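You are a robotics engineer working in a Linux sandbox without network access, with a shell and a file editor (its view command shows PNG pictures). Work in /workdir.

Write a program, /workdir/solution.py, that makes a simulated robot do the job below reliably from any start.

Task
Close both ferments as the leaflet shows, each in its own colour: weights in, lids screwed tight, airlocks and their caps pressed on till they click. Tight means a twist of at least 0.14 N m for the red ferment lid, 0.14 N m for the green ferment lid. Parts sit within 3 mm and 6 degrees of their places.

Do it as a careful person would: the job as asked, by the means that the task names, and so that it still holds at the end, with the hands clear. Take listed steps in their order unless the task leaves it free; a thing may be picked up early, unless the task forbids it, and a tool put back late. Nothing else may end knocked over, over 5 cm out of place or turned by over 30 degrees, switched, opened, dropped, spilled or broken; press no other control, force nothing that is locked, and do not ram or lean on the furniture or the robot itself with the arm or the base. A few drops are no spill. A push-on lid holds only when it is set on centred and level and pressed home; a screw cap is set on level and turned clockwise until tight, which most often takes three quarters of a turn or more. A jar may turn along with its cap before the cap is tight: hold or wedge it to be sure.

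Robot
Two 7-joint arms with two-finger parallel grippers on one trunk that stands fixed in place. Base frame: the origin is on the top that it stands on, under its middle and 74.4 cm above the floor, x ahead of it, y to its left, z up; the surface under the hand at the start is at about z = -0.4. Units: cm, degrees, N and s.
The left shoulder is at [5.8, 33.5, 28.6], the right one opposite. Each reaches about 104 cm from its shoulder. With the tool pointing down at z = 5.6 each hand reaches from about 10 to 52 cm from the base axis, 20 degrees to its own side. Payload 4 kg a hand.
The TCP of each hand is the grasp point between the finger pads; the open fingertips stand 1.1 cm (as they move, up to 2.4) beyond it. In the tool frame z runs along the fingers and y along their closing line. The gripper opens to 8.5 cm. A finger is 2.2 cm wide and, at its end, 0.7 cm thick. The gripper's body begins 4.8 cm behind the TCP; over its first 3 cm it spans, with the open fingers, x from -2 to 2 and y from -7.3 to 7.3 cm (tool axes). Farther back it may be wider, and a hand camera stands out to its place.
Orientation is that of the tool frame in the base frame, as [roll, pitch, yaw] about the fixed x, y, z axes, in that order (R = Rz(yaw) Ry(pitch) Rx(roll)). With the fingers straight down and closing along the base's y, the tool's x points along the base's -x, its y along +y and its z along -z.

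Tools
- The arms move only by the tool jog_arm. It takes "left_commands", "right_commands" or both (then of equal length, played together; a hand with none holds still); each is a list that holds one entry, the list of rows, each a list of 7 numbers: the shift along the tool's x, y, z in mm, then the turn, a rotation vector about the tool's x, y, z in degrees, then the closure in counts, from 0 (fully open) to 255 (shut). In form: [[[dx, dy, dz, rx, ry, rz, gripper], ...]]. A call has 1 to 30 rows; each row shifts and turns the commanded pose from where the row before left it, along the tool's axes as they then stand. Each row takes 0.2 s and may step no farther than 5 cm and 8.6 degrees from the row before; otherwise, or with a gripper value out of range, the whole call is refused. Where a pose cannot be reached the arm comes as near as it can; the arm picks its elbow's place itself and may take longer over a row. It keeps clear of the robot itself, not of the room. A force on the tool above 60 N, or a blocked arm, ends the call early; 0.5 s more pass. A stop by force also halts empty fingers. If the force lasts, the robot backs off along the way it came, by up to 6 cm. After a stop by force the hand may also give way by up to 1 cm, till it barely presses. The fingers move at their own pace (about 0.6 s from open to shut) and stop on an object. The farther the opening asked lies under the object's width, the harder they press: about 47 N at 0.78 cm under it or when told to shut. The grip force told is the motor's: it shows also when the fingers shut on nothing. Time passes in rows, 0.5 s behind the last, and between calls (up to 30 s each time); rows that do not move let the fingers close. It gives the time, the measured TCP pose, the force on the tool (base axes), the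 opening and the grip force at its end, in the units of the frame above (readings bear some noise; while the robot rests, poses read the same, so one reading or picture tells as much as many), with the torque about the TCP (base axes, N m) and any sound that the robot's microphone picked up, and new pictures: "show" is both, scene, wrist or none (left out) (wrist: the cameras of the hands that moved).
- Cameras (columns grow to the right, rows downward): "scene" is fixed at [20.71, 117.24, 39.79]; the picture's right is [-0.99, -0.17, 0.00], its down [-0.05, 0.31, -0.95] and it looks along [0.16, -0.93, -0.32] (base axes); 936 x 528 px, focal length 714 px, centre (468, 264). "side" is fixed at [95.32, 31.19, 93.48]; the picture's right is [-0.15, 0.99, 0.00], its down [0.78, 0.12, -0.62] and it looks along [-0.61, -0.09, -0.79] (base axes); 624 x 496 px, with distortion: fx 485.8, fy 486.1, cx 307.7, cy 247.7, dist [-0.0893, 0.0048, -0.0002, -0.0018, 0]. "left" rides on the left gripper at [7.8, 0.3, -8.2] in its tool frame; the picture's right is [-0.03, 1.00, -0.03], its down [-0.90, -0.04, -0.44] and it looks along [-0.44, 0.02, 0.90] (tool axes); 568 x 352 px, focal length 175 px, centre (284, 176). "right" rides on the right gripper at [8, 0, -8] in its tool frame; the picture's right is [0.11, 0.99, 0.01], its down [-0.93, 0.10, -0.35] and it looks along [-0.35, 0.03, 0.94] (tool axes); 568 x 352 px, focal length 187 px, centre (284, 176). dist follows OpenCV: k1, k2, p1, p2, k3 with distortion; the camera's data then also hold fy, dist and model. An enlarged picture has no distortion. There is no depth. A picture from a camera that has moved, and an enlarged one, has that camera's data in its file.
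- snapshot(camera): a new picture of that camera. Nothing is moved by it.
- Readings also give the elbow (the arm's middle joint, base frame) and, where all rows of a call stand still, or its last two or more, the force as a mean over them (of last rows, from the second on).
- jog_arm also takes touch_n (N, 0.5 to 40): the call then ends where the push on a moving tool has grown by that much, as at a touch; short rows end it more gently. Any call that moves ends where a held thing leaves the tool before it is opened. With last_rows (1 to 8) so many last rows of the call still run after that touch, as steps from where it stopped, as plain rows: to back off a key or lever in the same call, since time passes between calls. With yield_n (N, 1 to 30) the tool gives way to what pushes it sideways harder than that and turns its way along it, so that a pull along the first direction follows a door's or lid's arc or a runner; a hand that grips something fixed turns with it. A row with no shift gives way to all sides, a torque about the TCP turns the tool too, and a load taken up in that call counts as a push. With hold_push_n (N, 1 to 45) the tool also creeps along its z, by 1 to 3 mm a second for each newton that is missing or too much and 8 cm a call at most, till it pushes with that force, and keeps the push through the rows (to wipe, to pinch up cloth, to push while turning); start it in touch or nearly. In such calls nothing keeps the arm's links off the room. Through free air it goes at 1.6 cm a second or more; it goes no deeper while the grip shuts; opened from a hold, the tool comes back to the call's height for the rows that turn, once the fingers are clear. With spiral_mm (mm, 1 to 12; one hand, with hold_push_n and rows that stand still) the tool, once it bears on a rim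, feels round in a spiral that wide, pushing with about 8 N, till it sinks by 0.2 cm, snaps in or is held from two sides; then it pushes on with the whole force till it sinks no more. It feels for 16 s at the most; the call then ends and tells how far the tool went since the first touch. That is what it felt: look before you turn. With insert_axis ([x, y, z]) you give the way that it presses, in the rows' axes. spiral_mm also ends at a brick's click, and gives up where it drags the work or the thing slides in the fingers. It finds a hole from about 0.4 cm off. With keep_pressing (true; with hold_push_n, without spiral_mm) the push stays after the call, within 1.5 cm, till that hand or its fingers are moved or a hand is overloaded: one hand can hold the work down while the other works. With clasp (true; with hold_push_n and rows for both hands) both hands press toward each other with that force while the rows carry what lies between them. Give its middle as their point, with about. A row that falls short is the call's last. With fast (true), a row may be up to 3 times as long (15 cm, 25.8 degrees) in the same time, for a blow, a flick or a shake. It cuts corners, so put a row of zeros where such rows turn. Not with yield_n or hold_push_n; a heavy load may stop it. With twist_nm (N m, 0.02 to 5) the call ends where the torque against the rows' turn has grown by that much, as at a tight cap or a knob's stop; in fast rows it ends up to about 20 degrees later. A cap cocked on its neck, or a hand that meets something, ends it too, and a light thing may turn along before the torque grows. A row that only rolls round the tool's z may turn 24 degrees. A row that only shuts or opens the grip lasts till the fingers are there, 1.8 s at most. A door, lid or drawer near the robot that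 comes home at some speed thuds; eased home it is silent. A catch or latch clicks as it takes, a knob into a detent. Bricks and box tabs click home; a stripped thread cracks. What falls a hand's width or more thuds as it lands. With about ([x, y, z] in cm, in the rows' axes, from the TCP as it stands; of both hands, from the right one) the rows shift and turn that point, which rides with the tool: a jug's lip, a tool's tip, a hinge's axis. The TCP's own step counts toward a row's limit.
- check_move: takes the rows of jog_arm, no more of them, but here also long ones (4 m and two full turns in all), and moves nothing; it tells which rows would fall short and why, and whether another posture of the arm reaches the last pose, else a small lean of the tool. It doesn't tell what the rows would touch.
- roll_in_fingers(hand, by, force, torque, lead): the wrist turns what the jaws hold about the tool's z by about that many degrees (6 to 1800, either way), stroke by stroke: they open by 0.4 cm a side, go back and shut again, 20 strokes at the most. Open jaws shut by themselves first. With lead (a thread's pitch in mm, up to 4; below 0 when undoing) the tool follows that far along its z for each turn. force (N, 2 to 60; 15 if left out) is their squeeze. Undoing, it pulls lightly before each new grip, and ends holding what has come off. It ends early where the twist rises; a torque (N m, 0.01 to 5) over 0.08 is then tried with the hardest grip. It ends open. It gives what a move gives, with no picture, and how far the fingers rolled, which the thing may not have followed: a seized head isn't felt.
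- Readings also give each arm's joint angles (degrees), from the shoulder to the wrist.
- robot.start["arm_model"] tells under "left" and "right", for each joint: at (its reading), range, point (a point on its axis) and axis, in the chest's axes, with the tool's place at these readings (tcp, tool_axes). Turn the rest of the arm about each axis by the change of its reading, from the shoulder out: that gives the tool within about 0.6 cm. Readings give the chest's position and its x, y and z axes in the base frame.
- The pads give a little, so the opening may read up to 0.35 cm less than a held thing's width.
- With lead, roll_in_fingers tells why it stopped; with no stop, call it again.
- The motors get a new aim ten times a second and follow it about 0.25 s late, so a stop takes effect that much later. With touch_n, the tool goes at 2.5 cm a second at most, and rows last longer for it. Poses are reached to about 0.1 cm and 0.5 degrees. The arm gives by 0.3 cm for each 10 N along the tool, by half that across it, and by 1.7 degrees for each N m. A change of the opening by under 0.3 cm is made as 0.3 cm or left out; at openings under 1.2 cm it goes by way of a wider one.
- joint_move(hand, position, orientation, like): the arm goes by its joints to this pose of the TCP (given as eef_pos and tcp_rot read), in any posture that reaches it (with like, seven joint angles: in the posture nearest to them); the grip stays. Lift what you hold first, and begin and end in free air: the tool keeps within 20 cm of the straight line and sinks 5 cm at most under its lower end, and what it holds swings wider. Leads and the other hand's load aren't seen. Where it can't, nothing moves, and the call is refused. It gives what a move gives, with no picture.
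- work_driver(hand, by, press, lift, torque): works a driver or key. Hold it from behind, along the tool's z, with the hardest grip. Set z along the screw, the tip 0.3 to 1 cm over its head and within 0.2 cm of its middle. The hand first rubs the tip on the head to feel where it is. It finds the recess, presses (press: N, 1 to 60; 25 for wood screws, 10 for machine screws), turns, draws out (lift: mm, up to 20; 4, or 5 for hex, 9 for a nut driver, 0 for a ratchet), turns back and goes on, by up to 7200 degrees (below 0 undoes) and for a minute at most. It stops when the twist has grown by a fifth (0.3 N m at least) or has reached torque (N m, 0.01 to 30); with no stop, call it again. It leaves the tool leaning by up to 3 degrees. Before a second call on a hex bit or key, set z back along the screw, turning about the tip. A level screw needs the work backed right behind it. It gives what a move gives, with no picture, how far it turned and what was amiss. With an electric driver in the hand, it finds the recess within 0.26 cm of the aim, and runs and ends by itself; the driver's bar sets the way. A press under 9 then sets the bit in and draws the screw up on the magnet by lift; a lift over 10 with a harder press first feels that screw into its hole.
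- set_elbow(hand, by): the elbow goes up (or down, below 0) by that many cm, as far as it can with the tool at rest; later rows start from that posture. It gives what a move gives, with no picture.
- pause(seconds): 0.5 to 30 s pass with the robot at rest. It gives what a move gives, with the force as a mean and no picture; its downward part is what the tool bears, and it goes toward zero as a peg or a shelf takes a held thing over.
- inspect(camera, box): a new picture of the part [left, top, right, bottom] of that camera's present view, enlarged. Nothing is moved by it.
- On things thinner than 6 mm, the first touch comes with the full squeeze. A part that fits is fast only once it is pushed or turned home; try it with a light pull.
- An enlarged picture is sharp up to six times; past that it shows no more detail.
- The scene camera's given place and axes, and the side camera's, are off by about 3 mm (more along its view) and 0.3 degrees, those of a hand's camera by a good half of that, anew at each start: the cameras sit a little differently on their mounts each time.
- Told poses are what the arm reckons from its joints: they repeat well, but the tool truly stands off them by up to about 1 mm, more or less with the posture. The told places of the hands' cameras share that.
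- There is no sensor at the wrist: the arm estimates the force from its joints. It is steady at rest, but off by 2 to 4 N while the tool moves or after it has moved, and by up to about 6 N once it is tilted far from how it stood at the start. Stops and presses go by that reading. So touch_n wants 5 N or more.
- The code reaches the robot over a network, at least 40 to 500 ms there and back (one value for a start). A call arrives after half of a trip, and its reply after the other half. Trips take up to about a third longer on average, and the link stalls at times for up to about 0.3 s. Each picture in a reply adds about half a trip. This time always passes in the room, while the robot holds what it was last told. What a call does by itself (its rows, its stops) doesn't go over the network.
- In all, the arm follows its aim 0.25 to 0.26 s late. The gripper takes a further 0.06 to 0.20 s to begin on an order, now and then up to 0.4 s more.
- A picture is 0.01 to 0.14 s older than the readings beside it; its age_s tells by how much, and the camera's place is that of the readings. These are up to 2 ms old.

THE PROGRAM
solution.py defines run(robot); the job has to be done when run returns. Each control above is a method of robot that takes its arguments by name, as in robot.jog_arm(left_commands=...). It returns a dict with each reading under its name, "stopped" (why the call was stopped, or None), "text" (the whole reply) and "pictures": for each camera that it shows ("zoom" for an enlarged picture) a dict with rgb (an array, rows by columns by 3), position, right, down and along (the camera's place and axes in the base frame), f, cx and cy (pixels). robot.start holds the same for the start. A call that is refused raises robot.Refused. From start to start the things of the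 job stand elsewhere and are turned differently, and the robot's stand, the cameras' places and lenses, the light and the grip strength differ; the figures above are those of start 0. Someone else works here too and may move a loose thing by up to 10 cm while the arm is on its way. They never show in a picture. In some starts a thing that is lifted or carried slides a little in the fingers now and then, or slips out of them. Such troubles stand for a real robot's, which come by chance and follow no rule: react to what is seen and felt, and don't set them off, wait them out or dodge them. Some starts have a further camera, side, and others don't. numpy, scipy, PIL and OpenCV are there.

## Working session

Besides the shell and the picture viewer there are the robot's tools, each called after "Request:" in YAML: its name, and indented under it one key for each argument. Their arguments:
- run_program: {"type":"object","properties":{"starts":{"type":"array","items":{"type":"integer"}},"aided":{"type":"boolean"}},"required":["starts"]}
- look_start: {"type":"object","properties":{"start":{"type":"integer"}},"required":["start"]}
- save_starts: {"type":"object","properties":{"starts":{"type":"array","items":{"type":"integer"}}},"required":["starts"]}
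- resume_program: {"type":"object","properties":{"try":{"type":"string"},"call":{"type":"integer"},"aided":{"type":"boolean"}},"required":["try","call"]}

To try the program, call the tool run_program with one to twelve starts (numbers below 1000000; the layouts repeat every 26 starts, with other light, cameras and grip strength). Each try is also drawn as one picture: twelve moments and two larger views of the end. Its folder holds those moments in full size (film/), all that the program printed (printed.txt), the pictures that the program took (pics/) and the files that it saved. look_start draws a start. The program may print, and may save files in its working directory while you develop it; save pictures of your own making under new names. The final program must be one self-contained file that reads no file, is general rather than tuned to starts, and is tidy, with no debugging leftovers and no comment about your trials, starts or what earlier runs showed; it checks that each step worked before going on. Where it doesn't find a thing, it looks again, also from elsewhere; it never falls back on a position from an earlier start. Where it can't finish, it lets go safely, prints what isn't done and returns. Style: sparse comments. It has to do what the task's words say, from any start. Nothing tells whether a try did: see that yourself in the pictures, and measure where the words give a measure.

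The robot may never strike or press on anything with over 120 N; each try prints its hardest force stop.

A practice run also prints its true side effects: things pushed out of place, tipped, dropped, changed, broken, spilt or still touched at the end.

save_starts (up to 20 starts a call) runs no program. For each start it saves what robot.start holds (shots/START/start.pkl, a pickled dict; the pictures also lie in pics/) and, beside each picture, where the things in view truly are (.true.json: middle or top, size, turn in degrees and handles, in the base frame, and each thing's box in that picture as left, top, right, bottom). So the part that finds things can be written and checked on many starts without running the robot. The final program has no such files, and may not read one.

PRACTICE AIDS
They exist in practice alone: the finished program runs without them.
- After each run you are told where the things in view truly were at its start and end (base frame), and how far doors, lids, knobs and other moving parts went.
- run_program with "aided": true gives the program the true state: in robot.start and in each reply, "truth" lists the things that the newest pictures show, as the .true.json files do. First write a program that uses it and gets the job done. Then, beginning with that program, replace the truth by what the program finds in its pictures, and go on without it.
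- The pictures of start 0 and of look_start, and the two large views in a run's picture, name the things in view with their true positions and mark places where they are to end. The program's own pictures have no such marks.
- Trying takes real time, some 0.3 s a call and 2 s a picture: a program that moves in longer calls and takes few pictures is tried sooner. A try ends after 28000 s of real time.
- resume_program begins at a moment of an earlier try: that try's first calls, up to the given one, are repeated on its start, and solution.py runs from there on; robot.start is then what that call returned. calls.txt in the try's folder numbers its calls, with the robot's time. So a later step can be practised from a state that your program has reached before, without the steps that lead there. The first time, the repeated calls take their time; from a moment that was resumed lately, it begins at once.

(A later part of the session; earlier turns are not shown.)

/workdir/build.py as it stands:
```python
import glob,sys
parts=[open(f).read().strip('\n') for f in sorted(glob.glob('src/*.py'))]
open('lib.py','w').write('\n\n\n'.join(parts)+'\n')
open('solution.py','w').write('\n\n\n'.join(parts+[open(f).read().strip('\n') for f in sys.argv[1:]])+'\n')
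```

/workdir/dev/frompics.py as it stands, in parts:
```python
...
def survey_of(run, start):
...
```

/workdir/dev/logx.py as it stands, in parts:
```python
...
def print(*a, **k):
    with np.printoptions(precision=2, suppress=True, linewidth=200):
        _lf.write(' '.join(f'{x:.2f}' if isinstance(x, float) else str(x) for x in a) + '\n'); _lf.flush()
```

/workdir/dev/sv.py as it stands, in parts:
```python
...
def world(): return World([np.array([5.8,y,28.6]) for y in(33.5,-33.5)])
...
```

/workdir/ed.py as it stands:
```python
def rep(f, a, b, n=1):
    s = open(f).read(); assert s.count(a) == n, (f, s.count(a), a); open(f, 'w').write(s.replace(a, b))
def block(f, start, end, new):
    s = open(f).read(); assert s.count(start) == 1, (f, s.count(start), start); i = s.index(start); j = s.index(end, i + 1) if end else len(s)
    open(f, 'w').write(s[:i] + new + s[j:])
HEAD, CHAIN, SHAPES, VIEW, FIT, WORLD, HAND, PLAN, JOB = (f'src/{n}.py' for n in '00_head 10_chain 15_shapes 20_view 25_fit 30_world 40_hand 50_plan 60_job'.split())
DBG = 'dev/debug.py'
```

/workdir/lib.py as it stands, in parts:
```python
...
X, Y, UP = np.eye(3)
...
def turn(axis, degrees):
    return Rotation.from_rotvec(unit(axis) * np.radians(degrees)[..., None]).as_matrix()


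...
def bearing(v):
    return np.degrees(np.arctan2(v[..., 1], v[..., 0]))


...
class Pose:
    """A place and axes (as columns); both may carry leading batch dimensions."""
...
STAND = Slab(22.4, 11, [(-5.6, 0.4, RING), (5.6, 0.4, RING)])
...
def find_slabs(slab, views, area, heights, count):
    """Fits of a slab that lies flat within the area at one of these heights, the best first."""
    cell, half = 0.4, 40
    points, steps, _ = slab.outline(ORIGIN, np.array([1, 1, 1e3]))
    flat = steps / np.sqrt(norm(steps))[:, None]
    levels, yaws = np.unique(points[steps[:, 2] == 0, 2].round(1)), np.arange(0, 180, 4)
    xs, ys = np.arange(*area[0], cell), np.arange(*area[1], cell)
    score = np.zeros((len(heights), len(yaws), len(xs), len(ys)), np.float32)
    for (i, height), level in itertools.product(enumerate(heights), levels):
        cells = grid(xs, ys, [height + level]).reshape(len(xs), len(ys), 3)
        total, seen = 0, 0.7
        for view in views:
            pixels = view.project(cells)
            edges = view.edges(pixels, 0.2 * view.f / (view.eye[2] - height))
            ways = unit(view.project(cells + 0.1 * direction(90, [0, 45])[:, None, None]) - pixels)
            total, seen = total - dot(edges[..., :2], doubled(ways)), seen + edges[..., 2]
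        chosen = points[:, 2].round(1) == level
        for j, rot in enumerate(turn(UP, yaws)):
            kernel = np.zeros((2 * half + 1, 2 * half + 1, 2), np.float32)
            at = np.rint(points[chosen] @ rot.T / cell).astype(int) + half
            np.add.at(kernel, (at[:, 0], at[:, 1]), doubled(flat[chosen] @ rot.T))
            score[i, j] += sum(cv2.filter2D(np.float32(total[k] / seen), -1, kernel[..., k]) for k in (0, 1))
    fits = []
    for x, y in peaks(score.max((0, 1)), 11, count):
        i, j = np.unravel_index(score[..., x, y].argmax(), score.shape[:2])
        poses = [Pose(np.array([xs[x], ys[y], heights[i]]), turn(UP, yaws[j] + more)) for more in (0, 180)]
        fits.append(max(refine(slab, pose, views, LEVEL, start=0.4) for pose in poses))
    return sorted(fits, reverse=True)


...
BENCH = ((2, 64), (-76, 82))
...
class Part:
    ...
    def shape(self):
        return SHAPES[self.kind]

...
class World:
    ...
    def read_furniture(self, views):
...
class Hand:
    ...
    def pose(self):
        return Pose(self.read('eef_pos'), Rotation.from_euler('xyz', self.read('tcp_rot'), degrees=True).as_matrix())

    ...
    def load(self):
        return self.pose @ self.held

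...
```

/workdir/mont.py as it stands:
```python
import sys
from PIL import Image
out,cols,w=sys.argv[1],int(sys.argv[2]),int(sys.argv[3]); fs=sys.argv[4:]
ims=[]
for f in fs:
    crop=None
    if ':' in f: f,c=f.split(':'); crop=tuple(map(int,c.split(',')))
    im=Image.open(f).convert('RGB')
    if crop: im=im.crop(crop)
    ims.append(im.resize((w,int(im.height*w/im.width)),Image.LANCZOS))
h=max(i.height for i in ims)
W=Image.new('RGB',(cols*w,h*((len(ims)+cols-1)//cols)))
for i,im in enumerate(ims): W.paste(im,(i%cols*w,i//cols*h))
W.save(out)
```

```bash
cd /workdir && cat > tmp/e.py <<'EOF'
from ed import *
rep(FIT, """        i, j = np.unravel_index(score[..., x, y].argmax(), score.shape[:2])
        poses = [Pose(np.array([xs[x], ys[y], heights[i]]), turn(UP, yaws[j] + more)) for more in (0, 180)]
""", """        yaw = yaws[score[..., x, y].max(0).argmax()]
        poses = [Pose(np.array([xs[x], ys[y], z]), turn(UP, yaw + more)) for z in heights for more in (0, 180)]
""")
EOF
./e
cat > tmp/t.py <<'EOF'
from dev.frompics import *
import time
for n, z in ((314, 1.6), (309, .8), (310, 1.2), (311, 1.2), (312, 1.3), (313, .9), (315, .9), (316, .8), (329, 1.5)):
    j, pans, tr = survey_of(f'059_start{n}', pickle.load(open(f'shots/{n}/start.pkl', 'rb')))
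    fits = find_slabs(STAND, pans, BENCH, (-0.9, 0.1), 3)
    j.world.read_furniture(pans)
    print(n, [(f.pose.p.round(1).tolist(), round(float(bearing(f.pose.rot[:, 0]))), round(float(f.match), 2)) for f in fits[:2]], 'table err', round(j.world.table - (z - 1.55), 2), len(j.world.boards), flush=True)
EOF
./py tmp/t.py
```

```text
unused: [] long: [] lines 2001
314 [([25.4, -14.5, -0.1], -66, 0.63), ([18.3, -11.1, -0.1], -156, 0.31)] table err -0.19 2
309 [([19.2, 17.9, -0.9], 109, 0.55), ([22.2, 7.1, -1.0], -70, 0.35)] table err -0.15 2
310 [([22.2, -6.8, -0.2], -88, 0.61), ([21.8, 4.4, -0.2], -88, 0.32)] table err 0.12 2
311 [([22.0, -4.3, -0.4], -71, 0.75), ([20.8, 6.6, -0.4], 92, 0.32)] table err -0.07 2
312 [([23.5, 6.4, -0.4], -124, 0.71), ([17.5, -3.0, -0.3], -122, 0.34)] table err -0.15 2
313 [([23.6, -12.6, -0.8], -52, 0.66), ([30.1, -21.6, -0.7], 116, 0.39)] table err -0.23 2
315 [([21.4, -13.1, -0.7], -130, 0.66), ([29.8, -12.2, -0.7], 140, 0.34)] table err -0.05 2
316 [([23.1, -17.5, -0.7], -128, 0.69), ([18.7, -27.4, -0.4], 72, 0.3)] table err 0.1 2
329 [([21.5, 1.9, -0.0], -63, 0.7), ([29.8, -0.9, -0.1], 25, 0.32)] table err 0.02 2
```

```bash
cd /workdir && python3 build.py; md5sum solution.py; rm -rf src_v9; cp -r src src_v9; cp solution.py tmp/solution_v9.py; grep -n "open(\|pickle\|truth" solution.py; grep -n "#" solution.py | grep -v -- '-----'
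```

```text
600f9d391593fb6266b4d3c9fdff6b7f  solution.py
160:        # A stretched elbow counts as a joint's end.
507:                # Pale parts let some of what lies under them shine through.
835:# Each kind of part: what carries it, the height of its foot on that, and how far it slides in.
1242:# The tilts at which a part may be set down: up to 55 degrees it settles upright, at 90 it stays lying.
1361:        # One place for the nearer hand, and one that both reach.
1372:        # Failing all else, an overturned part is moved as it lies to where there is room to right it.
1477:# How far back and down a level hand may go to see past its fingers.
1483:# Where the fingertips can bear on a part: the height of its top and the opening that meets it.
1485:# A jar that slides in the fingers is still held by its neck.
1509:        # From far down, a move by the joints would swing the tool wide.
1520:            # Rows leave it open which way a straight wrist will bend.
1882:        # Let go just short of its thread, the lid centres itself without jolting the weight in the jar.
```

Request:
run_program:
  starts: [317,318,319,320,321,322,323,324,325]

```text
start 317: the program ran to its end; ended at 1098 s after 722 calls; force stops 0; side effects: none; picture: runs/061_start317/film.png
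truly, at the start (base frame, cm): ferment stand middle [29.8, -7.5, 1.5], turned -98.0 degrees; chilli jar middle [29.8, 24.6, 6.8], turned 134.0 degrees; pickle weight middle [15.1, 21.4, 2.4], turned -37.0 degrees; airlock bell middle [24.1, 45.5, 2.9], turned -18.0 degrees; gherkin jar middle [36.8, -44.3, 6.8], turned -89.0 degrees; pickle weight middle [27.7, -45.7, 2.4], turned -83.0 degrees; airlock bell middle [36.6, -27.1, 2.9], turned -110.0 degrees; red ferment lid middle [19.9, 33.3, 2.0], turned -108.0 degrees; red airlock middle [38.8, 31.4, 1.4], turned 156.0 degrees; red airlock cap middle [31.5, 41.0, 1.3], turned -98.0 degrees; green ferment lid middle [26.6, -36.8, 2.0], turned -83.0 degrees; green airlock middle [21.9, -28.0, 2.6], turned -70.0 degrees; green airlock cap middle [32.0, -26.8, 1.7], turned -28.0 degrees; ferment leaflet middle [49.2, 40.1, 13.1], turned -81.0 degrees; butter muslin middle [55.2, 7.8, 3.0], its own corners [[41.9, 8.8, 3.7], [51.8, -0.2, 0.3], [57.3, -3.6, 1.9], [54.9, 8.4, 6.4]], 28% lying open; enamel tray middle [53.6, 4.3, 1.1], turned -84.0 degrees
truly, at the end (base frame, cm): ferment stand middle [29.9, -7.5, 1.5], turned -98.0 degrees; chilli jar middle [30.8, -1.9, 7.1], turned 101.0 degrees; pickle weight middle [30.7, -1.8, 10.5], turned -69.0 degrees; airlock bell middle [30.8, -1.8, 17.5], turned -64.0 degrees; gherkin jar middle [29.3, -13.0, 7.1], turned -56.0 degrees; pickle weight middle [29.2, -12.9, 10.5], turned -80.0 degrees; airlock bell middle [29.3, -13.0, 17.5], turned -87.0 degrees; red ferment lid middle [30.8, -1.9, 12.6], turned 110.0 degrees; red airlock middle [30.8, -1.9, 16.6], turned 68.0 degrees; red airlock cap middle [30.8, -1.9, 20.6], turned 118.0 degrees; green ferment lid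 middle [29.3, -13.0, 12.6], turned -170.0 degrees; green airlock middle [29.3, -13.0, 16.6], turned 6.0 degrees; green airlock cap middle [29.3, -13.0, 20.6], turned -21.0 degrees; address label middle [34.0, -88.8, 7.4], turned -83.0 degrees; little jam jar middle [10.6, -86.6, 3.2], turned -75.0 degrees; fruit leather box middle [23.8, -88.0, 1.6], turned -67.0 degrees
Both ferments are closed.

start 318: the program ran to its end; ended at 1028 s after 662 calls; force stops 0; side effects: none; picture: runs/061_start318/film.png
truly, at the start (base frame, cm): ferment stand middle [23.6, -11.6, 0.9], turned -124.0 degrees; chilli jar middle [36.3, 18.6, 6.2], turned 89.0 degrees; pickle weight middle [26.3, 14.7, 1.9], turned -134.0 degrees; airlock bell middle [28.5, 35.7, 2.4], turned 94.0 degrees; gherkin jar middle [35.7, -52.7, 6.2], turned -95.0 degrees; pickle weight middle [26.5, -53.2, 1.9], turned -89.0 degrees; airlock bell middle [23.4, -35.4, 2.4], turned 147.0 degrees; red ferment lid middle [21.6, 22.7, 1.5], turned 92.0 degrees; red airlock middle [30.0, 22.4, 2.1], turned 0.0 degrees; red airlock cap middle [22.4, 34.0, 1.1], turned -77.0 degrees; green ferment lid middle [26.3, -44.2, 1.5], turned -89.0 degrees; green airlock middle [45.8, -42.4, 0.9], turned 141.0 degrees; green airlock cap middle [30.2, -33.7, 1.1], turned 84.0 degrees; ferment leaflet middle [58.0, 29.1, 12.5], turned -99.0 degrees; blue t-shirt middle [60.4, -47.1, 2.3], its own corners (two of the hem, then the upper outer ends) [[68.0, -42.7, -0.6], [60.3, -48.0, 1.1], [52.0, -41.2, -0.6], [67.3, -54.2, -0.6]], the middle of its top edge [50.8, -45.2, -0.6], 20% lying open; chilli board middle [29.5, 24.4, 0.5], turned -90.0 degrees
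truly, at the end (base frame, cm): ferment stand middle [23.6, -11.6, 0.9], turned -124.0 degrees; chilli jar middle [27.0, -7.0, 6.5], turned 74.0 degrees; pickle weight middle [26.9, -7.0, 10.0], turned -175.0 degrees; airlock bell middle [26.9, -6.9, 16.9], turned 63.0 degrees; gherkin jar middle [20.7, -16.3, 6.5], turned -62.0 degrees; pickle weight middle [20.7, -16.4, 10.0], turned -12.0 degrees; airlock bell middle [20.7, -16.3, 16.9], turned 169.0 degrees; red ferment lid middle [27.0, -7.0, 12.0], turned -18.0 degrees; red airlock middle [27.0, -7.0, 16.1], turned -19.0 degrees; red airlock cap middle [27.0, -7.0, 20.1], turned -35.0 degrees; green ferment lid middle [20.7, -16.3, 12.0], turned -116.0 degrees; green airlock middle [20.7, -16.3, 16.1], turned -107.0 degrees; green airlock cap middle [20.7, -16.3, 20.1], turned 139.0 degrees; address label middle [28.5, -96.7, 6.8], turned -89.0 degrees; fruit leather box middle [15.9, -91.0, 1.0], turned -85.0 degrees; little jam jar middle [5.4, -92.2, 2.7], turned -81.0 degrees
Setback: the red ferment's weight slipped out.
Setback: the red ferment's airlock is not where it was.
Both ferments are closed.

start 319: the program ran to its end; ended at 991 s after 627 calls; force stops 0; side effects: none; picture: runs/061_start319/film.png
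truly, at the start (base frame, cm): ferment stand middle [31.1, -8.3, 0.7], turned -107.0 degrees; chilli jar middle [41.7, 28.1, 4.4], turned 101.0 degrees; pickle weight middle [27.3, 21.8, 1.7], turned -131.0 degrees; airlock bell middle [28.1, 43.0, 2.2], turned 159.0 degrees; gherkin jar middle [43.2, -44.8, 6.0], turned -86.0 degrees; pickle weight middle [34.2, -46.6, 1.7], turned -80.0 degrees; airlock bell middle [34.7, -26.1, 2.2], turned 1.0 degrees; red ferment lid middle [20.3, 32.7, 1.3], turned -78.0 degrees; red airlock middle [27.1, 37.3, 1.9], turned -58.0 degrees; red airlock cap middle [30.4, -28.0, 0.9], turned 160.0 degrees; green ferment lid middle [32.7, -37.7, 1.3], turned -80.0 degrees; green airlock middle [41.8, -36.2, 4.5], turned -80.0 degrees; green airlock cap middle [18.3, 43.6, 0.9], turned -50.0 degrees; ferment leaflet middle [51.7, 40.0, 12.3], turned -75.0 degrees; chilli board middle [24.9, 33.2, 0.3], turned -78.0 degrees; butter muslin middle [59.1, 6.5, 2.3], its own corners [[45.9, 5.1, 3.0], [57.3, -1.9, -0.5], [63.2, -4.2, 1.1], [58.7, 7.1, 5.6]], 28% lying open
truly, at the end (base frame, cm): ferment stand middle [31.2, -8.3, 0.7], turned -107.0 degrees; chilli jar middle [33.2, -3.1, 6.3], turned 57.0 degrees; pickle weight middle [33.1, -3.0, 9.8], turned -145.0 degrees; airlock bell middle [33.3, -3.1, 16.7], turned 95.0 degrees; gherkin jar middle [29.7, -13.7, 6.3], turned -57.0 degrees; pickle weight middle [29.6, -13.7, 9.8], turned -35.0 degrees; airlock bell middle [29.7, -13.9, 16.7], turned 15.0 degrees; red ferment lid middle [33.2, -3.1, 11.8], turned 143.0 degrees; red airlock middle [33.2, -3.1, 15.9], turned -56.0 degrees; red airlock cap middle [33.2, -3.1, 19.9], turned 143.0 degrees; green ferment lid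 middle [29.7, -13.7, 11.8], turned 175.0 degrees; green airlock middle [29.7, -13.7, 15.9], turned -22.0 degrees; green airlock cap middle [29.7, -13.7, 19.9], turned -114.0 degrees; fruit leather box middle [29.3, -79.1, 3.6], turned -128.0 degrees; little jam jar middle [19.0, -88.2, 2.5], turned -72.0 degrees; address label middle [42.5, -89.3, 6.6], turned -80.0 degrees
Both ferments are closed.

start 320: the program ran to its end; ended at 2037 s after 1151 calls; force stops 0; side effects: none; picture: runs/061_start320/film.png
truly, at the start (base frame, cm): ferment stand middle [22.6, 0.7, 0.8], turned -55.0 degrees; chilli jar middle [17.6, 39.2, 6.1], turned -94.0 degrees; pickle weight middle [21.0, 19.8, 1.4], turned -2.0 degrees; airlock bell middle [20.2, 48.4, 0.2], turned 176.0 degrees; gherkin jar middle [35.7, -43.6, 6.1], turned -90.0 degrees; pickle weight middle [26.5, -44.9, 1.8], turned -84.0 degrees; airlock bell middle [38.5, -37.7, 2.3], turned -82.0 degrees; red ferment lid middle [17.0, 28.6, 1.4], turned 119.0 degrees; red airlock middle [31.9, 26.7, 1.9], turned 130.0 degrees; red airlock cap middle [32.9, 32.8, 0.6], turned 14.0 degrees; green ferment lid middle [25.6, -35.9, 1.4], turned -84.0 degrees; green airlock middle [34.8, -35.0, 4.6], turned -84.0 degrees; green airlock cap middle [21.5, -25.9, 1.0], turned 67.0 degrees; ferment leaflet middle [50.7, 31.1, 12.4], turned -81.0 degrees; butter muslin middle [50.9, -3.1, 2.3], its own corners [[37.7, -2.7, 2.9], [48.0, -11.2, -0.4], [53.5, -14.3, 1.2], [50.6, -2.5, 5.7]], 29% lying open; enamel tray middle [49.5, -6.6, 0.4], turned -81.0 degrees
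truly, at the end (base frame, cm): ferment stand middle [22.8, 0.7, 0.8], turned -55.0 degrees; chilli jar middle [19.9, 5.6, 6.4], turned 178.0 degrees; pickle weight middle [19.8, 5.6, 9.9], turned -158.0 degrees; airlock bell middle [19.7, 5.7, 16.8], turned -3.0 degrees; gherkin jar middle [26.3, -3.8, 6.4], turned -35.0 degrees; pickle weight middle [26.3, -3.8, 9.9], turned -92.0 degrees; airlock bell middle [26.2, -3.9, 16.8], turned -6.0 degrees; red ferment lid middle [19.9, 5.6, 11.9], turned 25.0 degrees; red airlock middle [19.9, 5.6, 15.9], turned 38.0 degrees; red airlock cap middle [19.9, 5.6, 20.0], turned -160.0 degrees; green ferment lid middle [26.3, -3.8, 11.9], turned -164.0 degrees; green airlock middle [26.3, -3.8, 15.9], turned -18.0 degrees; green airlock cap middle [26.3, -3.8, 20.0], turned 56.0 degrees; address label middle [32.1, -88.1, 6.7], turned -84.0 degrees; fruit leather box middle [19.0, -83.4, 0.9], turned -80.0 degrees; little jam jar middle [8.7, -85.5, 2.6], turned -76.0 degrees
Setback: the green ferment's weight slipped out.
Setback: the green ferment's airlock is not where it was.
Setback: the green ferment's airlock is not where it was.
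Setback: the green ferment's airlock is not where it was.
Both ferments are closed.

start 321: the program ran to its end; ended at 944 s after 665 calls; force stops 0; side effects: none; picture: runs/061_start321/film.png
truly, at the start (base frame, cm): ferment stand middle [23.1, -9.9, 1.0], turned -65.0 degrees; chilli jar middle [21.4, 17.1, 6.3], turned -2.0 degrees; pickle weight middle [31.1, 35.9, 2.0], turned 109.0 degrees; airlock bell middle [39.8, 32.6, 0.4], turned -88.0 degrees; gherkin jar middle [39.1, -53.4, 6.3], turned -88.0 degrees; pickle weight middle [30.0, -55.0, 2.0], turned -82.0 degrees; airlock bell middle [30.0, -35.1, 2.5], turned -111.0 degrees; red ferment lid middle [23.2, 27.6, 1.6], turned -89.0 degrees; red airlock middle [33.8, 21.9, 2.2], turned -112.0 degrees; red airlock cap middle [24.2, 35.5, 1.2], turned -78.0 degrees; green ferment lid middle [28.7, -46.1, 1.6], turned -82.0 degrees; green airlock middle [48.4, -29.7, 1.0], turned -135.0 degrees; green airlock cap middle [23.5, -36.9, 1.2], turned -131.0 degrees; ferment leaflet middle [59.1, 30.1, 12.6], turned -81.0 degrees; butter muslin middle [53.0, -7.0, 2.5], its own corners [[39.9, -8.9, 3.3], [51.5, -15.6, -0.2], [57.6, -17.6, 1.4], [52.7, -6.5, 5.9]], 28% lying open; enamel tray middle [52.2, -10.7, 0.6], turned -71.0 degrees
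truly, at the end (base frame, cm): ferment stand middle [23.1, -9.9, 1.0], turned -65.0 degrees; chilli jar middle [20.8, -4.7, 6.6], turned -4.0 degrees; pickle weight middle [20.7, -4.6, 10.1], turned 32.0 degrees; airlock bell middle [20.7, -4.7, 17.0], turned 142.0 degrees; gherkin jar middle [25.6, -14.7, 6.6], turned -21.0 degrees; pickle weight middle [25.5, -14.7, 10.1], turned -15.0 degrees; airlock bell middle [25.6, -14.8, 17.0], turned -94.0 degrees; red ferment lid middle [20.8, -4.7, 12.1], turned 180.0 degrees; red airlock middle [20.8, -4.7, 16.1], turned -27.0 degrees; red airlock cap middle [20.8, -4.7, 20.2], turned 7.0 degrees; green ferment lid middle [25.6, -14.7, 12.1], turned -63.0 degrees; green airlock middle [25.6, -14.7, 16.1], turned -23.0 degrees; green airlock cap middle [25.6, -14.7, 20.2], turned -91.0 degrees; fruit leather box middle [19.6, -90.3, 1.6], turned -82.0 degrees; address label middle [32.5, -95.5, 6.9], turned -86.0 degrees; little jam jar middle [9.2, -92.0, 2.8], turned -78.0 degrees
Both ferments are closed.

start 322: the program ran to its end; ended at 850 s after 619 calls; force stops 0; side effects: none; picture: runs/061_start322/film.png
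truly, at the start (base frame, cm): ferment stand middle [31.8, 20.0, 1.2], turned -107.0 degrees; chilli jar middle [43.4, 41.8, 6.5], turned -86.0 degrees; pickle weight middle [28.6, 40.5, 1.8], turned 89.0 degrees; airlock bell middle [46.5, 60.9, 2.7], turned -140.0 degrees; gherkin jar middle [30.7, -27.6, 6.5], turned -102.0 degrees; pickle weight middle [37.5, -13.9, 1.7], turned 73.0 degrees; airlock bell middle [30.3, -7.9, 2.7], turned 60.0 degrees; red ferment lid middle [34.9, 51.2, 1.8], turned -95.0 degrees; red airlock middle [37.4, 38.9, 2.4], turned -59.0 degrees; red airlock cap middle [39.4, 61.2, 1.4], turned 68.0 degrees; green ferment lid middle [22.4, -18.0, 1.8], turned -96.0 degrees; green airlock middle [31.5, -18.9, 5.0], turned -96.0 degrees; green airlock cap middle [23.8, -8.3, 1.4], turned -100.0 degrees; chilli board middle [39.3, 50.4, 0.8], turned -95.0 degrees; ferment leaflet middle [69.3, 46.4, 12.8], turned -93.0 degrees; gherkin board middle [26.8, -19.0, 0.8], turned -96.0 degrees
truly, at the end (base frame, cm): ferment stand middle [31.8, 20.0, 1.2], turned -107.0 degrees; chilli jar middle [33.8, 25.4, 6.8], turned -154.0 degrees; pickle weight middle [33.7, 25.5, 10.3], turned 81.0 degrees; airlock bell middle [33.6, 25.4, 17.2], turned 177.0 degrees; gherkin jar middle [30.5, 14.7, 6.8], turned -86.0 degrees; pickle weight middle [30.6, 14.7, 10.3], turned 42.0 degrees; airlock bell middle [30.4, 14.7, 17.2], turned 85.0 degrees; red ferment lid middle [33.8, 25.4, 12.3], turned 134.0 degrees; red airlock middle [33.8, 25.4, 16.3], turned 61.0 degrees; red airlock cap middle [33.8, 25.4, 20.4], turned 52.0 degrees; green ferment lid middle [30.5, 14.7, 12.3], turned 160.0 degrees; green airlock middle [30.5, 14.7, 16.3],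 turned -68.0 degrees; green airlock cap middle [30.5, 14.7, 20.4], turned -42.0 degrees; address label middle [13.1, -68.2, 7.1], turned -101.0 degrees; label feeder middle [15.6, -68.7, 3.3], turned -101.0 degrees; mint tea caddy middle [-0.7, -71.2, 3.1], turned -111.0 degrees
Both ferments are closed.

start 323: the program ran to its end; ended at 901 s after 600 calls; force stops 0; side effects: none; picture: runs/061_start323/film.png
truly, at the start (base frame, cm): ferment stand middle [31.7, 21.1, 1.2], turned -68.0 degrees; chilli jar middle [52.4, 39.8, 4.9], turned -21.0 degrees; pickle weight middle [31.8, 39.7, 1.8], turned 132.0 degrees; airlock bell middle [39.4, 59.0, 2.6], turned -61.0 degrees; gherkin jar middle [31.9, -24.9, 6.5], turned -101.0 degrees; pickle weight middle [22.7, -24.4, 2.1], turned -95.0 degrees; airlock bell middle [32.1, -6.4, 2.6], turned 104.0 degrees; red ferment lid middle [35.1, 62.3, 1.7], turned 55.0 degrees; red airlock middle [20.9, 51.6, 1.1], turned -9.0 degrees; red airlock cap middle [47.4, 59.0, 1.4], turned 159.0 degrees; green ferment lid middle [23.5, -15.5, 1.7], turned -95.0 degrees; green airlock middle [42.3, -11.7, 1.1], turned -5.0 degrees; green airlock cap middle [36.6, -18.3, 1.4], turned -4.0 degrees; chilli board middle [38.7, 52.2, 0.7], turned -99.0 degrees; ferment leaflet middle [65.5, 48.7, 12.8], turned -94.0 degrees; gherkin board middle [27.9, -16.4, 0.7], turned -95.0 degrees
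truly, at the end (base frame, cm): ferment stand middle [31.8, 21.2, 1.2], turned -69.0 degrees; chilli jar middle [30.0, 26.7, 6.8], turned 157.0 degrees; pickle weight middle [30.2, 26.8, 10.2], turned 5.0 degrees; airlock bell middle [29.9, 26.7, 17.2], turned -112.0 degrees; gherkin jar middle [34.1, 16.2, 6.8], turned -100.0 degrees; pickle weight middle [34.2, 16.4, 10.2], turned -125.0 degrees; airlock bell middle [34.0, 16.2, 17.2], turned 127.0 degrees; red ferment lid middle [30.0, 26.7, 12.3], turned -82.0 degrees; red airlock middle [30.0, 26.7, 16.3], turned -5.0 degrees; red airlock cap middle [30.0, 26.7, 20.3], turned 96.0 degrees; green ferment lid middle [34.1, 16.2, 12.3], turned 162.0 degrees; green airlock middle [34.1, 16.2, 16.3], turned 22.0 degrees; green airlock cap middle [34.1, 16.2, 20.3], turned 6.0 degrees; address label middle [16.2, -68.3, 7.0], turned -99.0 degrees; label feeder middle [18.8, -68.7, 3.3], turned -99.0 degrees; mint tea caddy middle [2.5, -71.7, 3.0], turned -109.0 degrees
Both ferments are closed.

start 324: the program ran to its end; ended at 1106 s after 704 calls; force stops 0; side effects: none; picture: runs/061_start324/film.png
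truly, at the start (base frame, cm): ferment stand middle [24.0, -13.1, 1.5], turned -102.0 degrees; chilli jar middle [36.2, 14.8, 6.8], turned 81.0 degrees; pickle weight middle [27.6, 12.9, 2.5], turned -95.0 degrees; airlock bell middle [40.7, 35.5, 0.9], turned -7.0 degrees; gherkin jar middle [29.1, -57.7, 6.8], turned -102.0 degrees; pickle weight middle [20.0, -57.1, 2.5], turned -96.0 degrees; airlock bell middle [33.8, -45.8, 3.0], turned 23.0 degrees; red ferment lid middle [27.0, 22.7, 2.1], turned -72.0 degrees; red airlock middle [35.9, 24.9, 2.7], turned -60.0 degrees; red airlock cap middle [28.6, 31.9, 1.7], turned 34.0 degrees; green ferment lid middle [20.8, -48.2, 2.1], turned -96.0 degrees; green airlock middle [29.1, -40.0, 2.7], turned -66.0 degrees; green airlock cap middle [18.6, -37.9, 1.7], turned 102.0 degrees; ferment leaflet middle [60.4, 18.1, 13.1], turned -96.0 degrees; blue t-shirt middle [50.2, -57.0, 3.0], its own corners (two of the hem, then the upper outer ends) [[59.7, -54.0, 0.1], [51.6, -60.4, 3.2], [46.9, -48.8, 0.0], [54.6, -64.2, 0.0]], the middle of its top edge [45.9, -54.5, 0.0], 21% lying open; butter muslin middle [53.5, -16.6, 3.1], its own corners [[41.3, -11.4, 3.8], [47.8, -23.1, 0.3], [51.9, -28.0, 1.9], [53.5, -15.9, 6.4]], 28% lying open
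truly, at the end (base frame, cm): ferment stand middle [24.1, -13.1, 1.5], turned -102.0 degrees; chilli jar middle [25.4, -7.6, 7.1], turned 95.0 degrees; pickle weight middle [25.4, -7.5, 10.6], turned -111.0 degrees; airlock bell middle [25.4, -7.6, 17.5], turned -143.0 degrees; gherkin jar middle [23.1, -18.5, 7.1], turned -48.0 degrees; pickle weight middle [23.1, -18.6, 10.6], turned -14.0 degrees; airlock bell middle [23.1, -18.6, 17.5], turned 97.0 degrees; red ferment lid middle [25.4, -7.6, 12.6], turned -165.0 degrees; red airlock middle [25.4, -7.6, 16.6], turned 37.0 degrees; red airlock cap middle [25.4, -7.6, 20.7], turned 21.0 degrees; green ferment lid middle [23.1, -18.5, 12.6], turned -122.0 degrees; green airlock middle [23.1, -18.5, 16.6], turned -14.0 degrees; green airlock cap middle [23.1, -18.5, 20.7], turned 165.0 degrees; address label middle [16.7, -100.5, 7.4], turned -96.0 degrees
Setback: the green ferment's cap slipped out.
Both ferments are closed.

start 325: the program ran to its end; ended at 978 s after 693 calls; force stops 0; side effects: none; picture: runs/061_start325/film.png
truly, at the start (base frame, cm): ferment stand middle [30.5, -15.3, 1.3], turned -101.0 degrees; chilli jar middle [32.3, 26.4, 6.6], turned -91.0 degrees; pickle weight middle [20.4, 15.4, 2.2], turned -158.0 degrees; airlock bell middle [12.7, 15.5, 0.6], turned 90.0 degrees; gherkin jar middle [37.2, -54.7, 6.6], turned -93.0 degrees; pickle weight middle [28.0, -55.5, 2.2], turned -87.0 degrees; airlock bell middle [33.6, -36.3, 2.7], turned 38.0 degrees; red ferment lid middle [20.7, 31.0, 1.8], turned 17.0 degrees; red airlock middle [28.4, 36.6, 2.4], turned -66.0 degrees; red airlock cap middle [19.3, 37.2, 1.5], turned 101.0 degrees; green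 ferment lid middle [27.5, -46.5, 1.8], turned -87.0 degrees; green airlock middle [36.7, -46.0, 5.1], turned -87.0 degrees; green airlock cap middle [27.0, -38.0, 1.5], turned -87.0 degrees; blue t-shirt middle [62.4, -42.4, 3.3], its own corners (two of the hem, then the upper outer ends) [[68.0, -42.2, -0.2], [65.8, -45.2, 2.2], [58.7, -39.9, -0.2], [64.6, -48.9, -0.3]], the middle of its top edge [56.8, -45.3, -0.2], 18% lying open; butter muslin middle [59.7, -7.8, 2.8], its own corners [[46.4, -7.9, 3.5], [57.1, -16.0, 0.0], [63.0, -18.8, 1.6], [59.4, -7.2, 6.1]], 28% lying open; ferment leaflet middle [52.5, 26.5, 12.9], turned -81.0 degrees
truly, at the end (base frame, cm): ferment stand middle [30.6, -15.3, 1.3], turned -101.0 degrees; chilli jar middle [32.1, -9.9, 6.9], turned -133.0 degrees; pickle weight middle [32.1, -9.8, 10.3], turned 170.0 degrees; airlock bell middle [32.2, -9.8, 17.2], turned -66.0 degrees; gherkin jar middle [29.7, -20.7, 6.9], turned -41.0 degrees; airlock bell middle [29.7, -20.7, 17.2], turned 48.0 degrees; red ferment lid middle [32.1, -9.9, 12.3], turned 35.0 degrees; red airlock middle [32.1, -9.9, 16.4], turned -42.0 degrees; red airlock cap middle [32.1, -9.9, 20.4], turned 137.0 degrees; green ferment lid middle [29.7, -20.7, 12.3], turned -138.0 degrees; green airlock middle [29.7, -20.7, 16.4], turned -37.0 degrees; green airlock cap middle [29.7, -20.7, 20.4], turned -37.0 degrees; address label middle [33.2, -96.7, 7.1], turned -84.0 degrees; little jam jar middle [9.8, -94.2, 3.0], turned -76.0 degrees
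Both ferments are closed.
```

```bash
cd /workdir && md5sum solution.py tmp/solution_v9.py && ls runs/061_start325/pics/*zoom.png | tail -8 && python3 mont.py tmp/a.png 4 400 $(ls runs/061_start325/pics/*zoom.png | sed -n '56,67p') $(ls runs/061_start325/pics/*zoom.png | tail -4)
```

```text
600f9d391593fb6266b4d3c9fdff6b7f  solution.py
600f9d391593fb6266b4d3c9fdff6b7f  tmp/solution_v9.py
runs/061_start325/pics/711_zoom.png
runs/061_start325/pics/717_zoom.png
runs/061_start325/pics/719_zoom.png
runs/061_start325/pics/721_zoom.png
runs/061_start325/pics/733_zoom.png
runs/061_start325/pics/736_zoom.png
runs/061_start325/pics/740_zoom.png
runs/061_start325/pics/742_zoom.png
```

View /workdir/tmp/a.png

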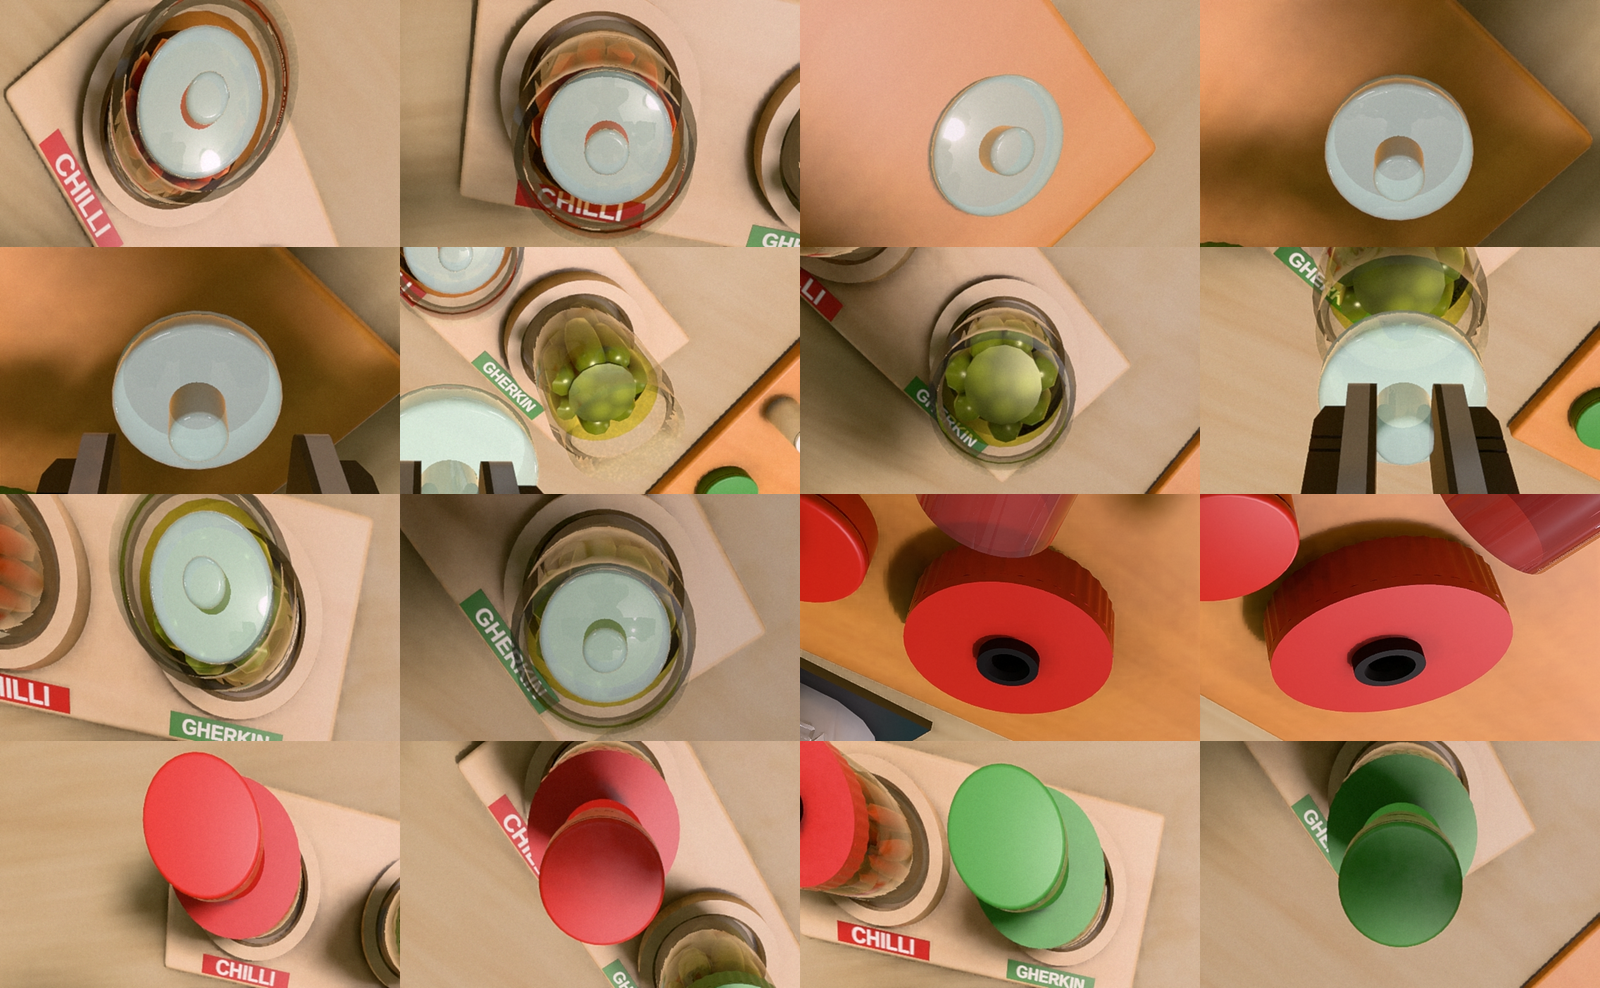

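View /workdir/runs/061_start320/film.png

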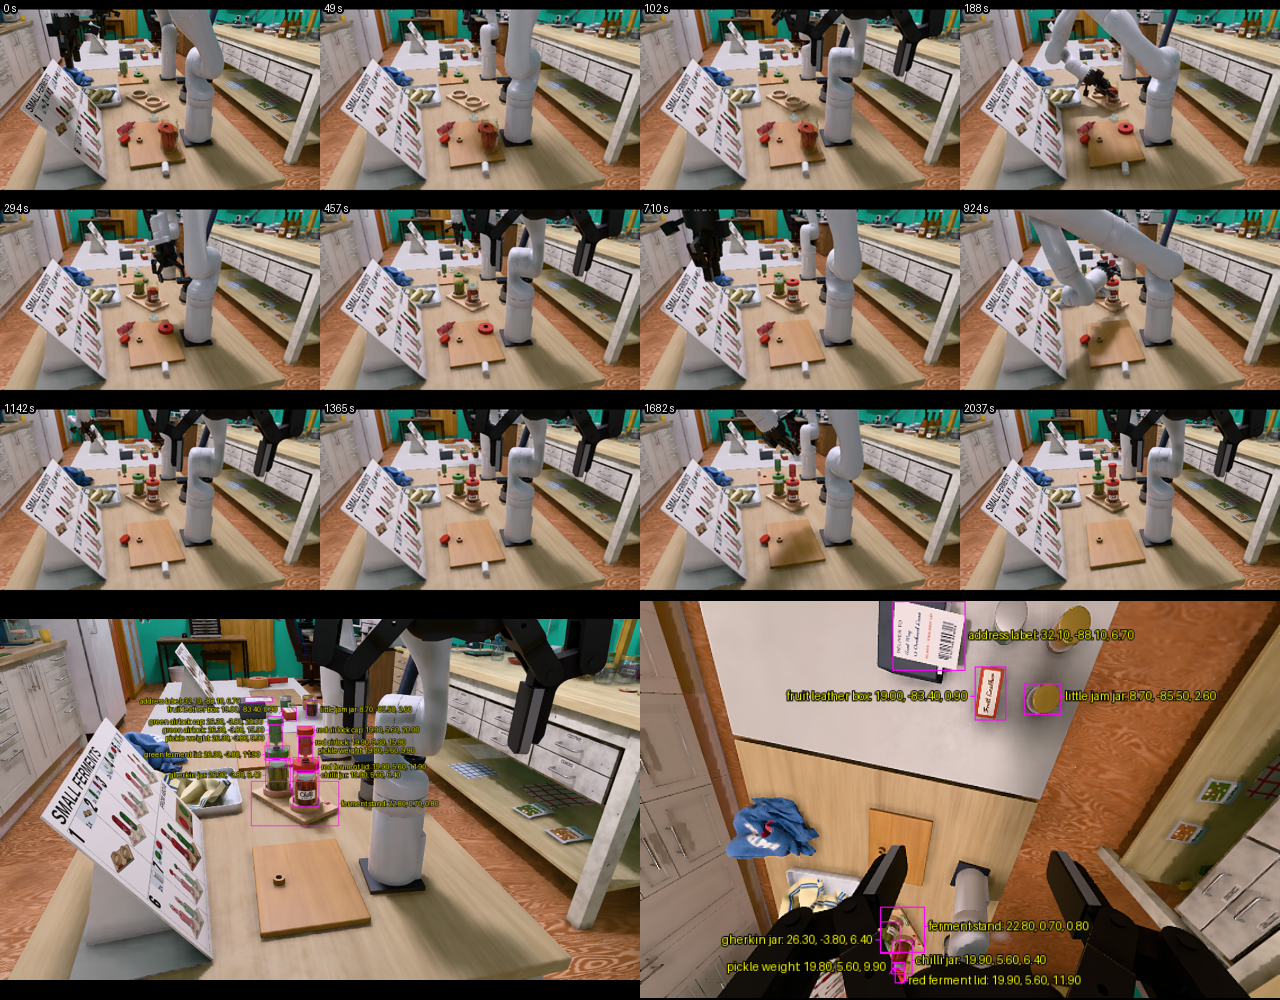

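```bash
cd /workdir && awk '$4=="inspect"{n++; if($2>940 && $2<1600) printf "%d:%s ", n, $2}' runs/061_start320/calls.txt; echo; L=$(awk '$4=="inspect"{n++; if($2>940 && $2<1600) print n}' runs/061_start320/calls.txt); F=$(for n in $L; do ls runs/061_start320/pics/*zoom.png | sort -V | sed -n ${n}p; done); echo $F | tr ' ' '\n' | sed 's/.*\///; s/_zoom.png//' | tr '\n' ' '; python3 mont.py tmp/a.png 10 170 $F; sed -n '/def perches/,$p' src/30_world.py; grep -n "sure" src/15_shapes.py
```

```text
106:969.8 107:972.5 108:997.9 109:1001.9 110:1006.9 111:1017.4 112:1017.9 113:1018.3 114:1018.8 115:1028.8 116:1029.2 117:1029.7 118:1030.2 119:1040.2 120:1040.6 121:1041.1 122:1041.5 123:1063.0 124:1063.5 125:1063.9 126:1064.4 127:1075.2 128:1075.6 129:1076.1 130:1076.5 131:1088.5 132:1088.9 133:1089.3 134:1089.8 135:1132.6 136:1134.9 137:1160.7 138:1164.7 139:1167.5 140:1177.2 141:1177.6 142:1178.1 143:1178.5 144:1189.5 145:1189.9 146:1190.4 147:1190.8 148:1204.1 149:1204.6 150:1205.0 151:1205.5 152:1225.4 153:1225.9 154:1226.3 155:1226.8 156:1240.5 157:1240.9 158:1241.4 159:1241.8 160:1254.1 161:1254.5 162:1255.0 163:1255.4 164:1295.0 165:1297.4 166:1316.9 167:1317.4 168:1317.8 169:1318.3 170:1332.1 171:1332.6 172:1333.0 173:1333.5 174:1344.3 175:1344.8 176:1345.2 177:1345.7 178:1365.5 179:1365.9 180:1366.3 181:1366.8 182:1376.0 183:1376.5 184:1376.9 185:1377.4 186:1390.6 187:1391.1 188:1391.5 189:1392.0 190:1450.3 191:1456.6 192:1459.3 193:1467.4 194:1467.9 195:1468.3 196:1468.8 197:1478.3 198:1478.8 199:1479.2 200:1479.7 201:1489.6 202:1490.0 203:1490.5 204:1490.9 205:1509.7 206:1510.1 207:1510.6 208:1511.0 209:1521.0 210:1521.5 211:1521.9 212:1522.4 213:1535.8 214:1536.2 215:1536.7 216:1537.1 217:1580.1 218:1582.2 219:1589.0 
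593 595 606 608 611 615 616 617 618 627 628 629 630 638 639 640 641 652 653 654 655 663 664 665 666 676 677 678 679 688 690 702 704 706 709 710 711 712 720 721 722 723 733 734 735 736 748 749 750 751 760 761 762 763 772 773 774 775 784 786 794 795 796 797 806 807 808 809 818 819 820 821 833 834 835 836 844 845 846 847 856 857 858 859 875 878 880 883 884 885 886 894 895 896 897 905 906 907 908 919 920 921 922 931 932 933 934 943 944 945 946 955 957 962     def perches(self):
        """The tops of what is on the stand, where a falling part may come to rest."""
        for colour in COLOURS:
            tops = [part.pose.at(part.shape.height) for part in self.stack(colour)]
            yield max([self.ring(colour).at(RING.height), *tops], key=lambda top: top[2])

    def sinking(self, shape, pose):
        """How deep a part at this pose would be in the table or a board."""
        under = at_height(pose.at(shape.height / 2), self.table + THICK / 2)
        on_board = any(BOARD.distance(board.inverse().place(under[None]))[0] < -0.5 for board in self.boards)
        return self.table + on_board * THICK * (abs(pose.axis[2]) > 0.95) + shape.underside(pose.axis) - pose.p[2]

    def seek(self, part, views, area):
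        """Search these views for a loose part, away from where the others are."""
        shape, others = part.shape, [other for other in self.parts.values() if other.pose and other is not part]

        def doubt(place):
            taken = any(other.shape.distance(other.pose.inverse().place(place[None]))[0] < 0.1 for other in others)
            refuted = sum(norm(place - false) < 2 for false in part.false_places)
            remote = min(norm((place - slab.p)[:2]) for slab in [self.stand, *self.boards])
            return taken + 0.12 * refuted + 0.015 * max(remote - 20, 0) * (not part.tries)

        def merit(result):
            score, fit = result
            overturned = fit.pose.axis[2] < -0.2 and area is BENCH and not part.tries
            unlikely = overturned + ramp(self.sinking(shape, fit.pose), 0.4, 1.2)
            return score - doubt(fit.pose.at(shape.height / 2)) - 0.2 * unlikely

        zones = [(area, self.table)]
        if part.tries:
            zones += [(top[:2, None] + [-5, 5], top[2] - THICK) for top in self.perches()]
        results = [result for zone in zones for result in search(shape, part.colour, views, *zone, doubt)]
        if not results:
            return Fit(None, 0)
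        rough = max(results, key=merit)[1]
        return max(rough, polish(shape, rough.pose, nearest_views(views, rough.pose.at(shape.height / 2))))

    def read_parts(self, views):
        loose = [part for part in self.parts.values() if not part.fitted]
        for part in loose:
            part.pose = None
        for kind in ('lid', 'weight', 'cap', 'jar', 'airlock', 'bell'):
            pair = [part for part in loose if part.kind == kind]
            for part in pair:
                best = Fit(None, 0.75 * part.shape.sure)
                for area in [BENCH, *(board.p[:2, None] + [-17, 17] for board in self.boards)]:
                    if best.match < 1.1 * part.shape.sure:
                        best = max(best, self.seek(part, views, area))
                part.pose = best.pose
            if len(pair) == 2 and all(part.colour == 'pale' and part.pose for part in pair):
                first, second = pair
                if (first.pose.p - second.pose.p) @ (self.ring(first.ferment).p - self.ring(second.ferment).p) < 0:
                    first.pose, second.pose = second.pose, first.pose
        for part in loose:
            part.astray = not part.pose or part.pose.axis[2] < -0.2

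    def read_clutter(self, clouds):
        """Raise obstacles from these clouds of surface points; a small one has to show in two of them."""
        self.clutter[:] = 50
        counts = np.zeros(self.SIZE, np.float32)
        footprints = []
        for points in clouds:
            points = points[points[:, 2] > self.table + 1]
            beside_stand = STAND.distance(self.stand.inverse().place(points) * [1, 1, 0]) > 0
            points = points[beside_stand & (self.gaps(points, floor=False) > 2)]
            cells = np.rint((points - self.CORNER) / self.CELL).astype(int)
            cells = cells[((cells >= 0) & (cells < self.SIZE)).all(1)]
            np.add.at(counts, tuple(cells.T), 1)
            footprints.append(tuple(cells.T[:2]))
        solid = (counts > 0) & (27 * ndimage.uniform_filter(counts, 3) > 5.5)
        levels = np.arange(self.SIZE[2])
        tops = ndimage.grey_closing((solid * levels).max(2), (3, 9))
        patches, count = ndimage.label(tops, np.ones((3, 3)))
        witnesses = sum(np.bincount(patches[cells], minlength=count + 1) > 9 for cells in footprints)
        tops[(np.bincount(patches.ravel()) < np.where(witnesses > 1, 12, 100))[patches]] = 0
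        free = levels >= tops[..., None] + (tops[..., None] > 0)
        outside, inside = (np.float32(ndimage.distance_transform_edt(side, self.CELL)) for side in (free, ~free))
        self.clutter = np.where(free, outside, self.CELL - inside)

    def gaps(self, points, without=(), floor=True, posts=True):
        """The distance from each point to the nearest thing, as far as 6 cm."""
        flat = points.reshape(-1, 3)
        cells = (flat - self.CORNER) / self.CELL
        gaps = np.minimum(ndimage.map_coordinates(self.clutter, cells.T, order=1, mode='nearest'), 6)
        if floor:
            gaps = np.minimum(gaps, flat[:, 2] - self.table)
        bodies = [(part.shape, part.pose) for part in self.parts.values() if part.pose and part not in without]
        bodies += [(STAND, self.stand)] * bool(self.stand) + [(BOARD, board) for board in self.boards]
        for shape, pose in bodies + self.posts * posts:
            corners = pose.place(shape.cloud)
            near = ((flat > corners.min(0) - 6) & (flat < corners.max(0) + 6)).all(1)
            gaps[near] = np.minimum(gaps[near], shape.distance(pose.inverse().place(flat[near])))
        return gaps.reshape(points.shape[:-1])

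    def hides(self, points, eyes, without):
        """Which points lie behind other parts, for each of the eyes."""
        hidden = np.zeros((len(eyes), len(points)), bool)
        for part in self.parts.values():
            if part.pose and part not in without:
                into = part.pose.inverse()
                hidden |= part.shape.hides(into.place(points), into.place(eyes)[:, None], part.shape.body)
        return hidden
8:    sure is the share of its outline that has to be found for it to count as seen.
11:    def __init__(self, body, rings=((1, 0),), core=None, opaque=None, sure=0.55, bore=0, inner=()):
12:        self.body, self.core, self.sure, self.bore = np.array(body), core or body[0], sure, bore
120:                    opaque=[(4.1, 0, 2.1), (3.0, 0, 7.8)], sure=0.35)
125:                 core=(2.2, 1, 7.2), opaque=[(2.6, 1, 6.7), (1.67, 0.35, 7.6)], sure=0.35),
134:                     core=(1.6, 2.9, 8.5), sure=0.45),
```

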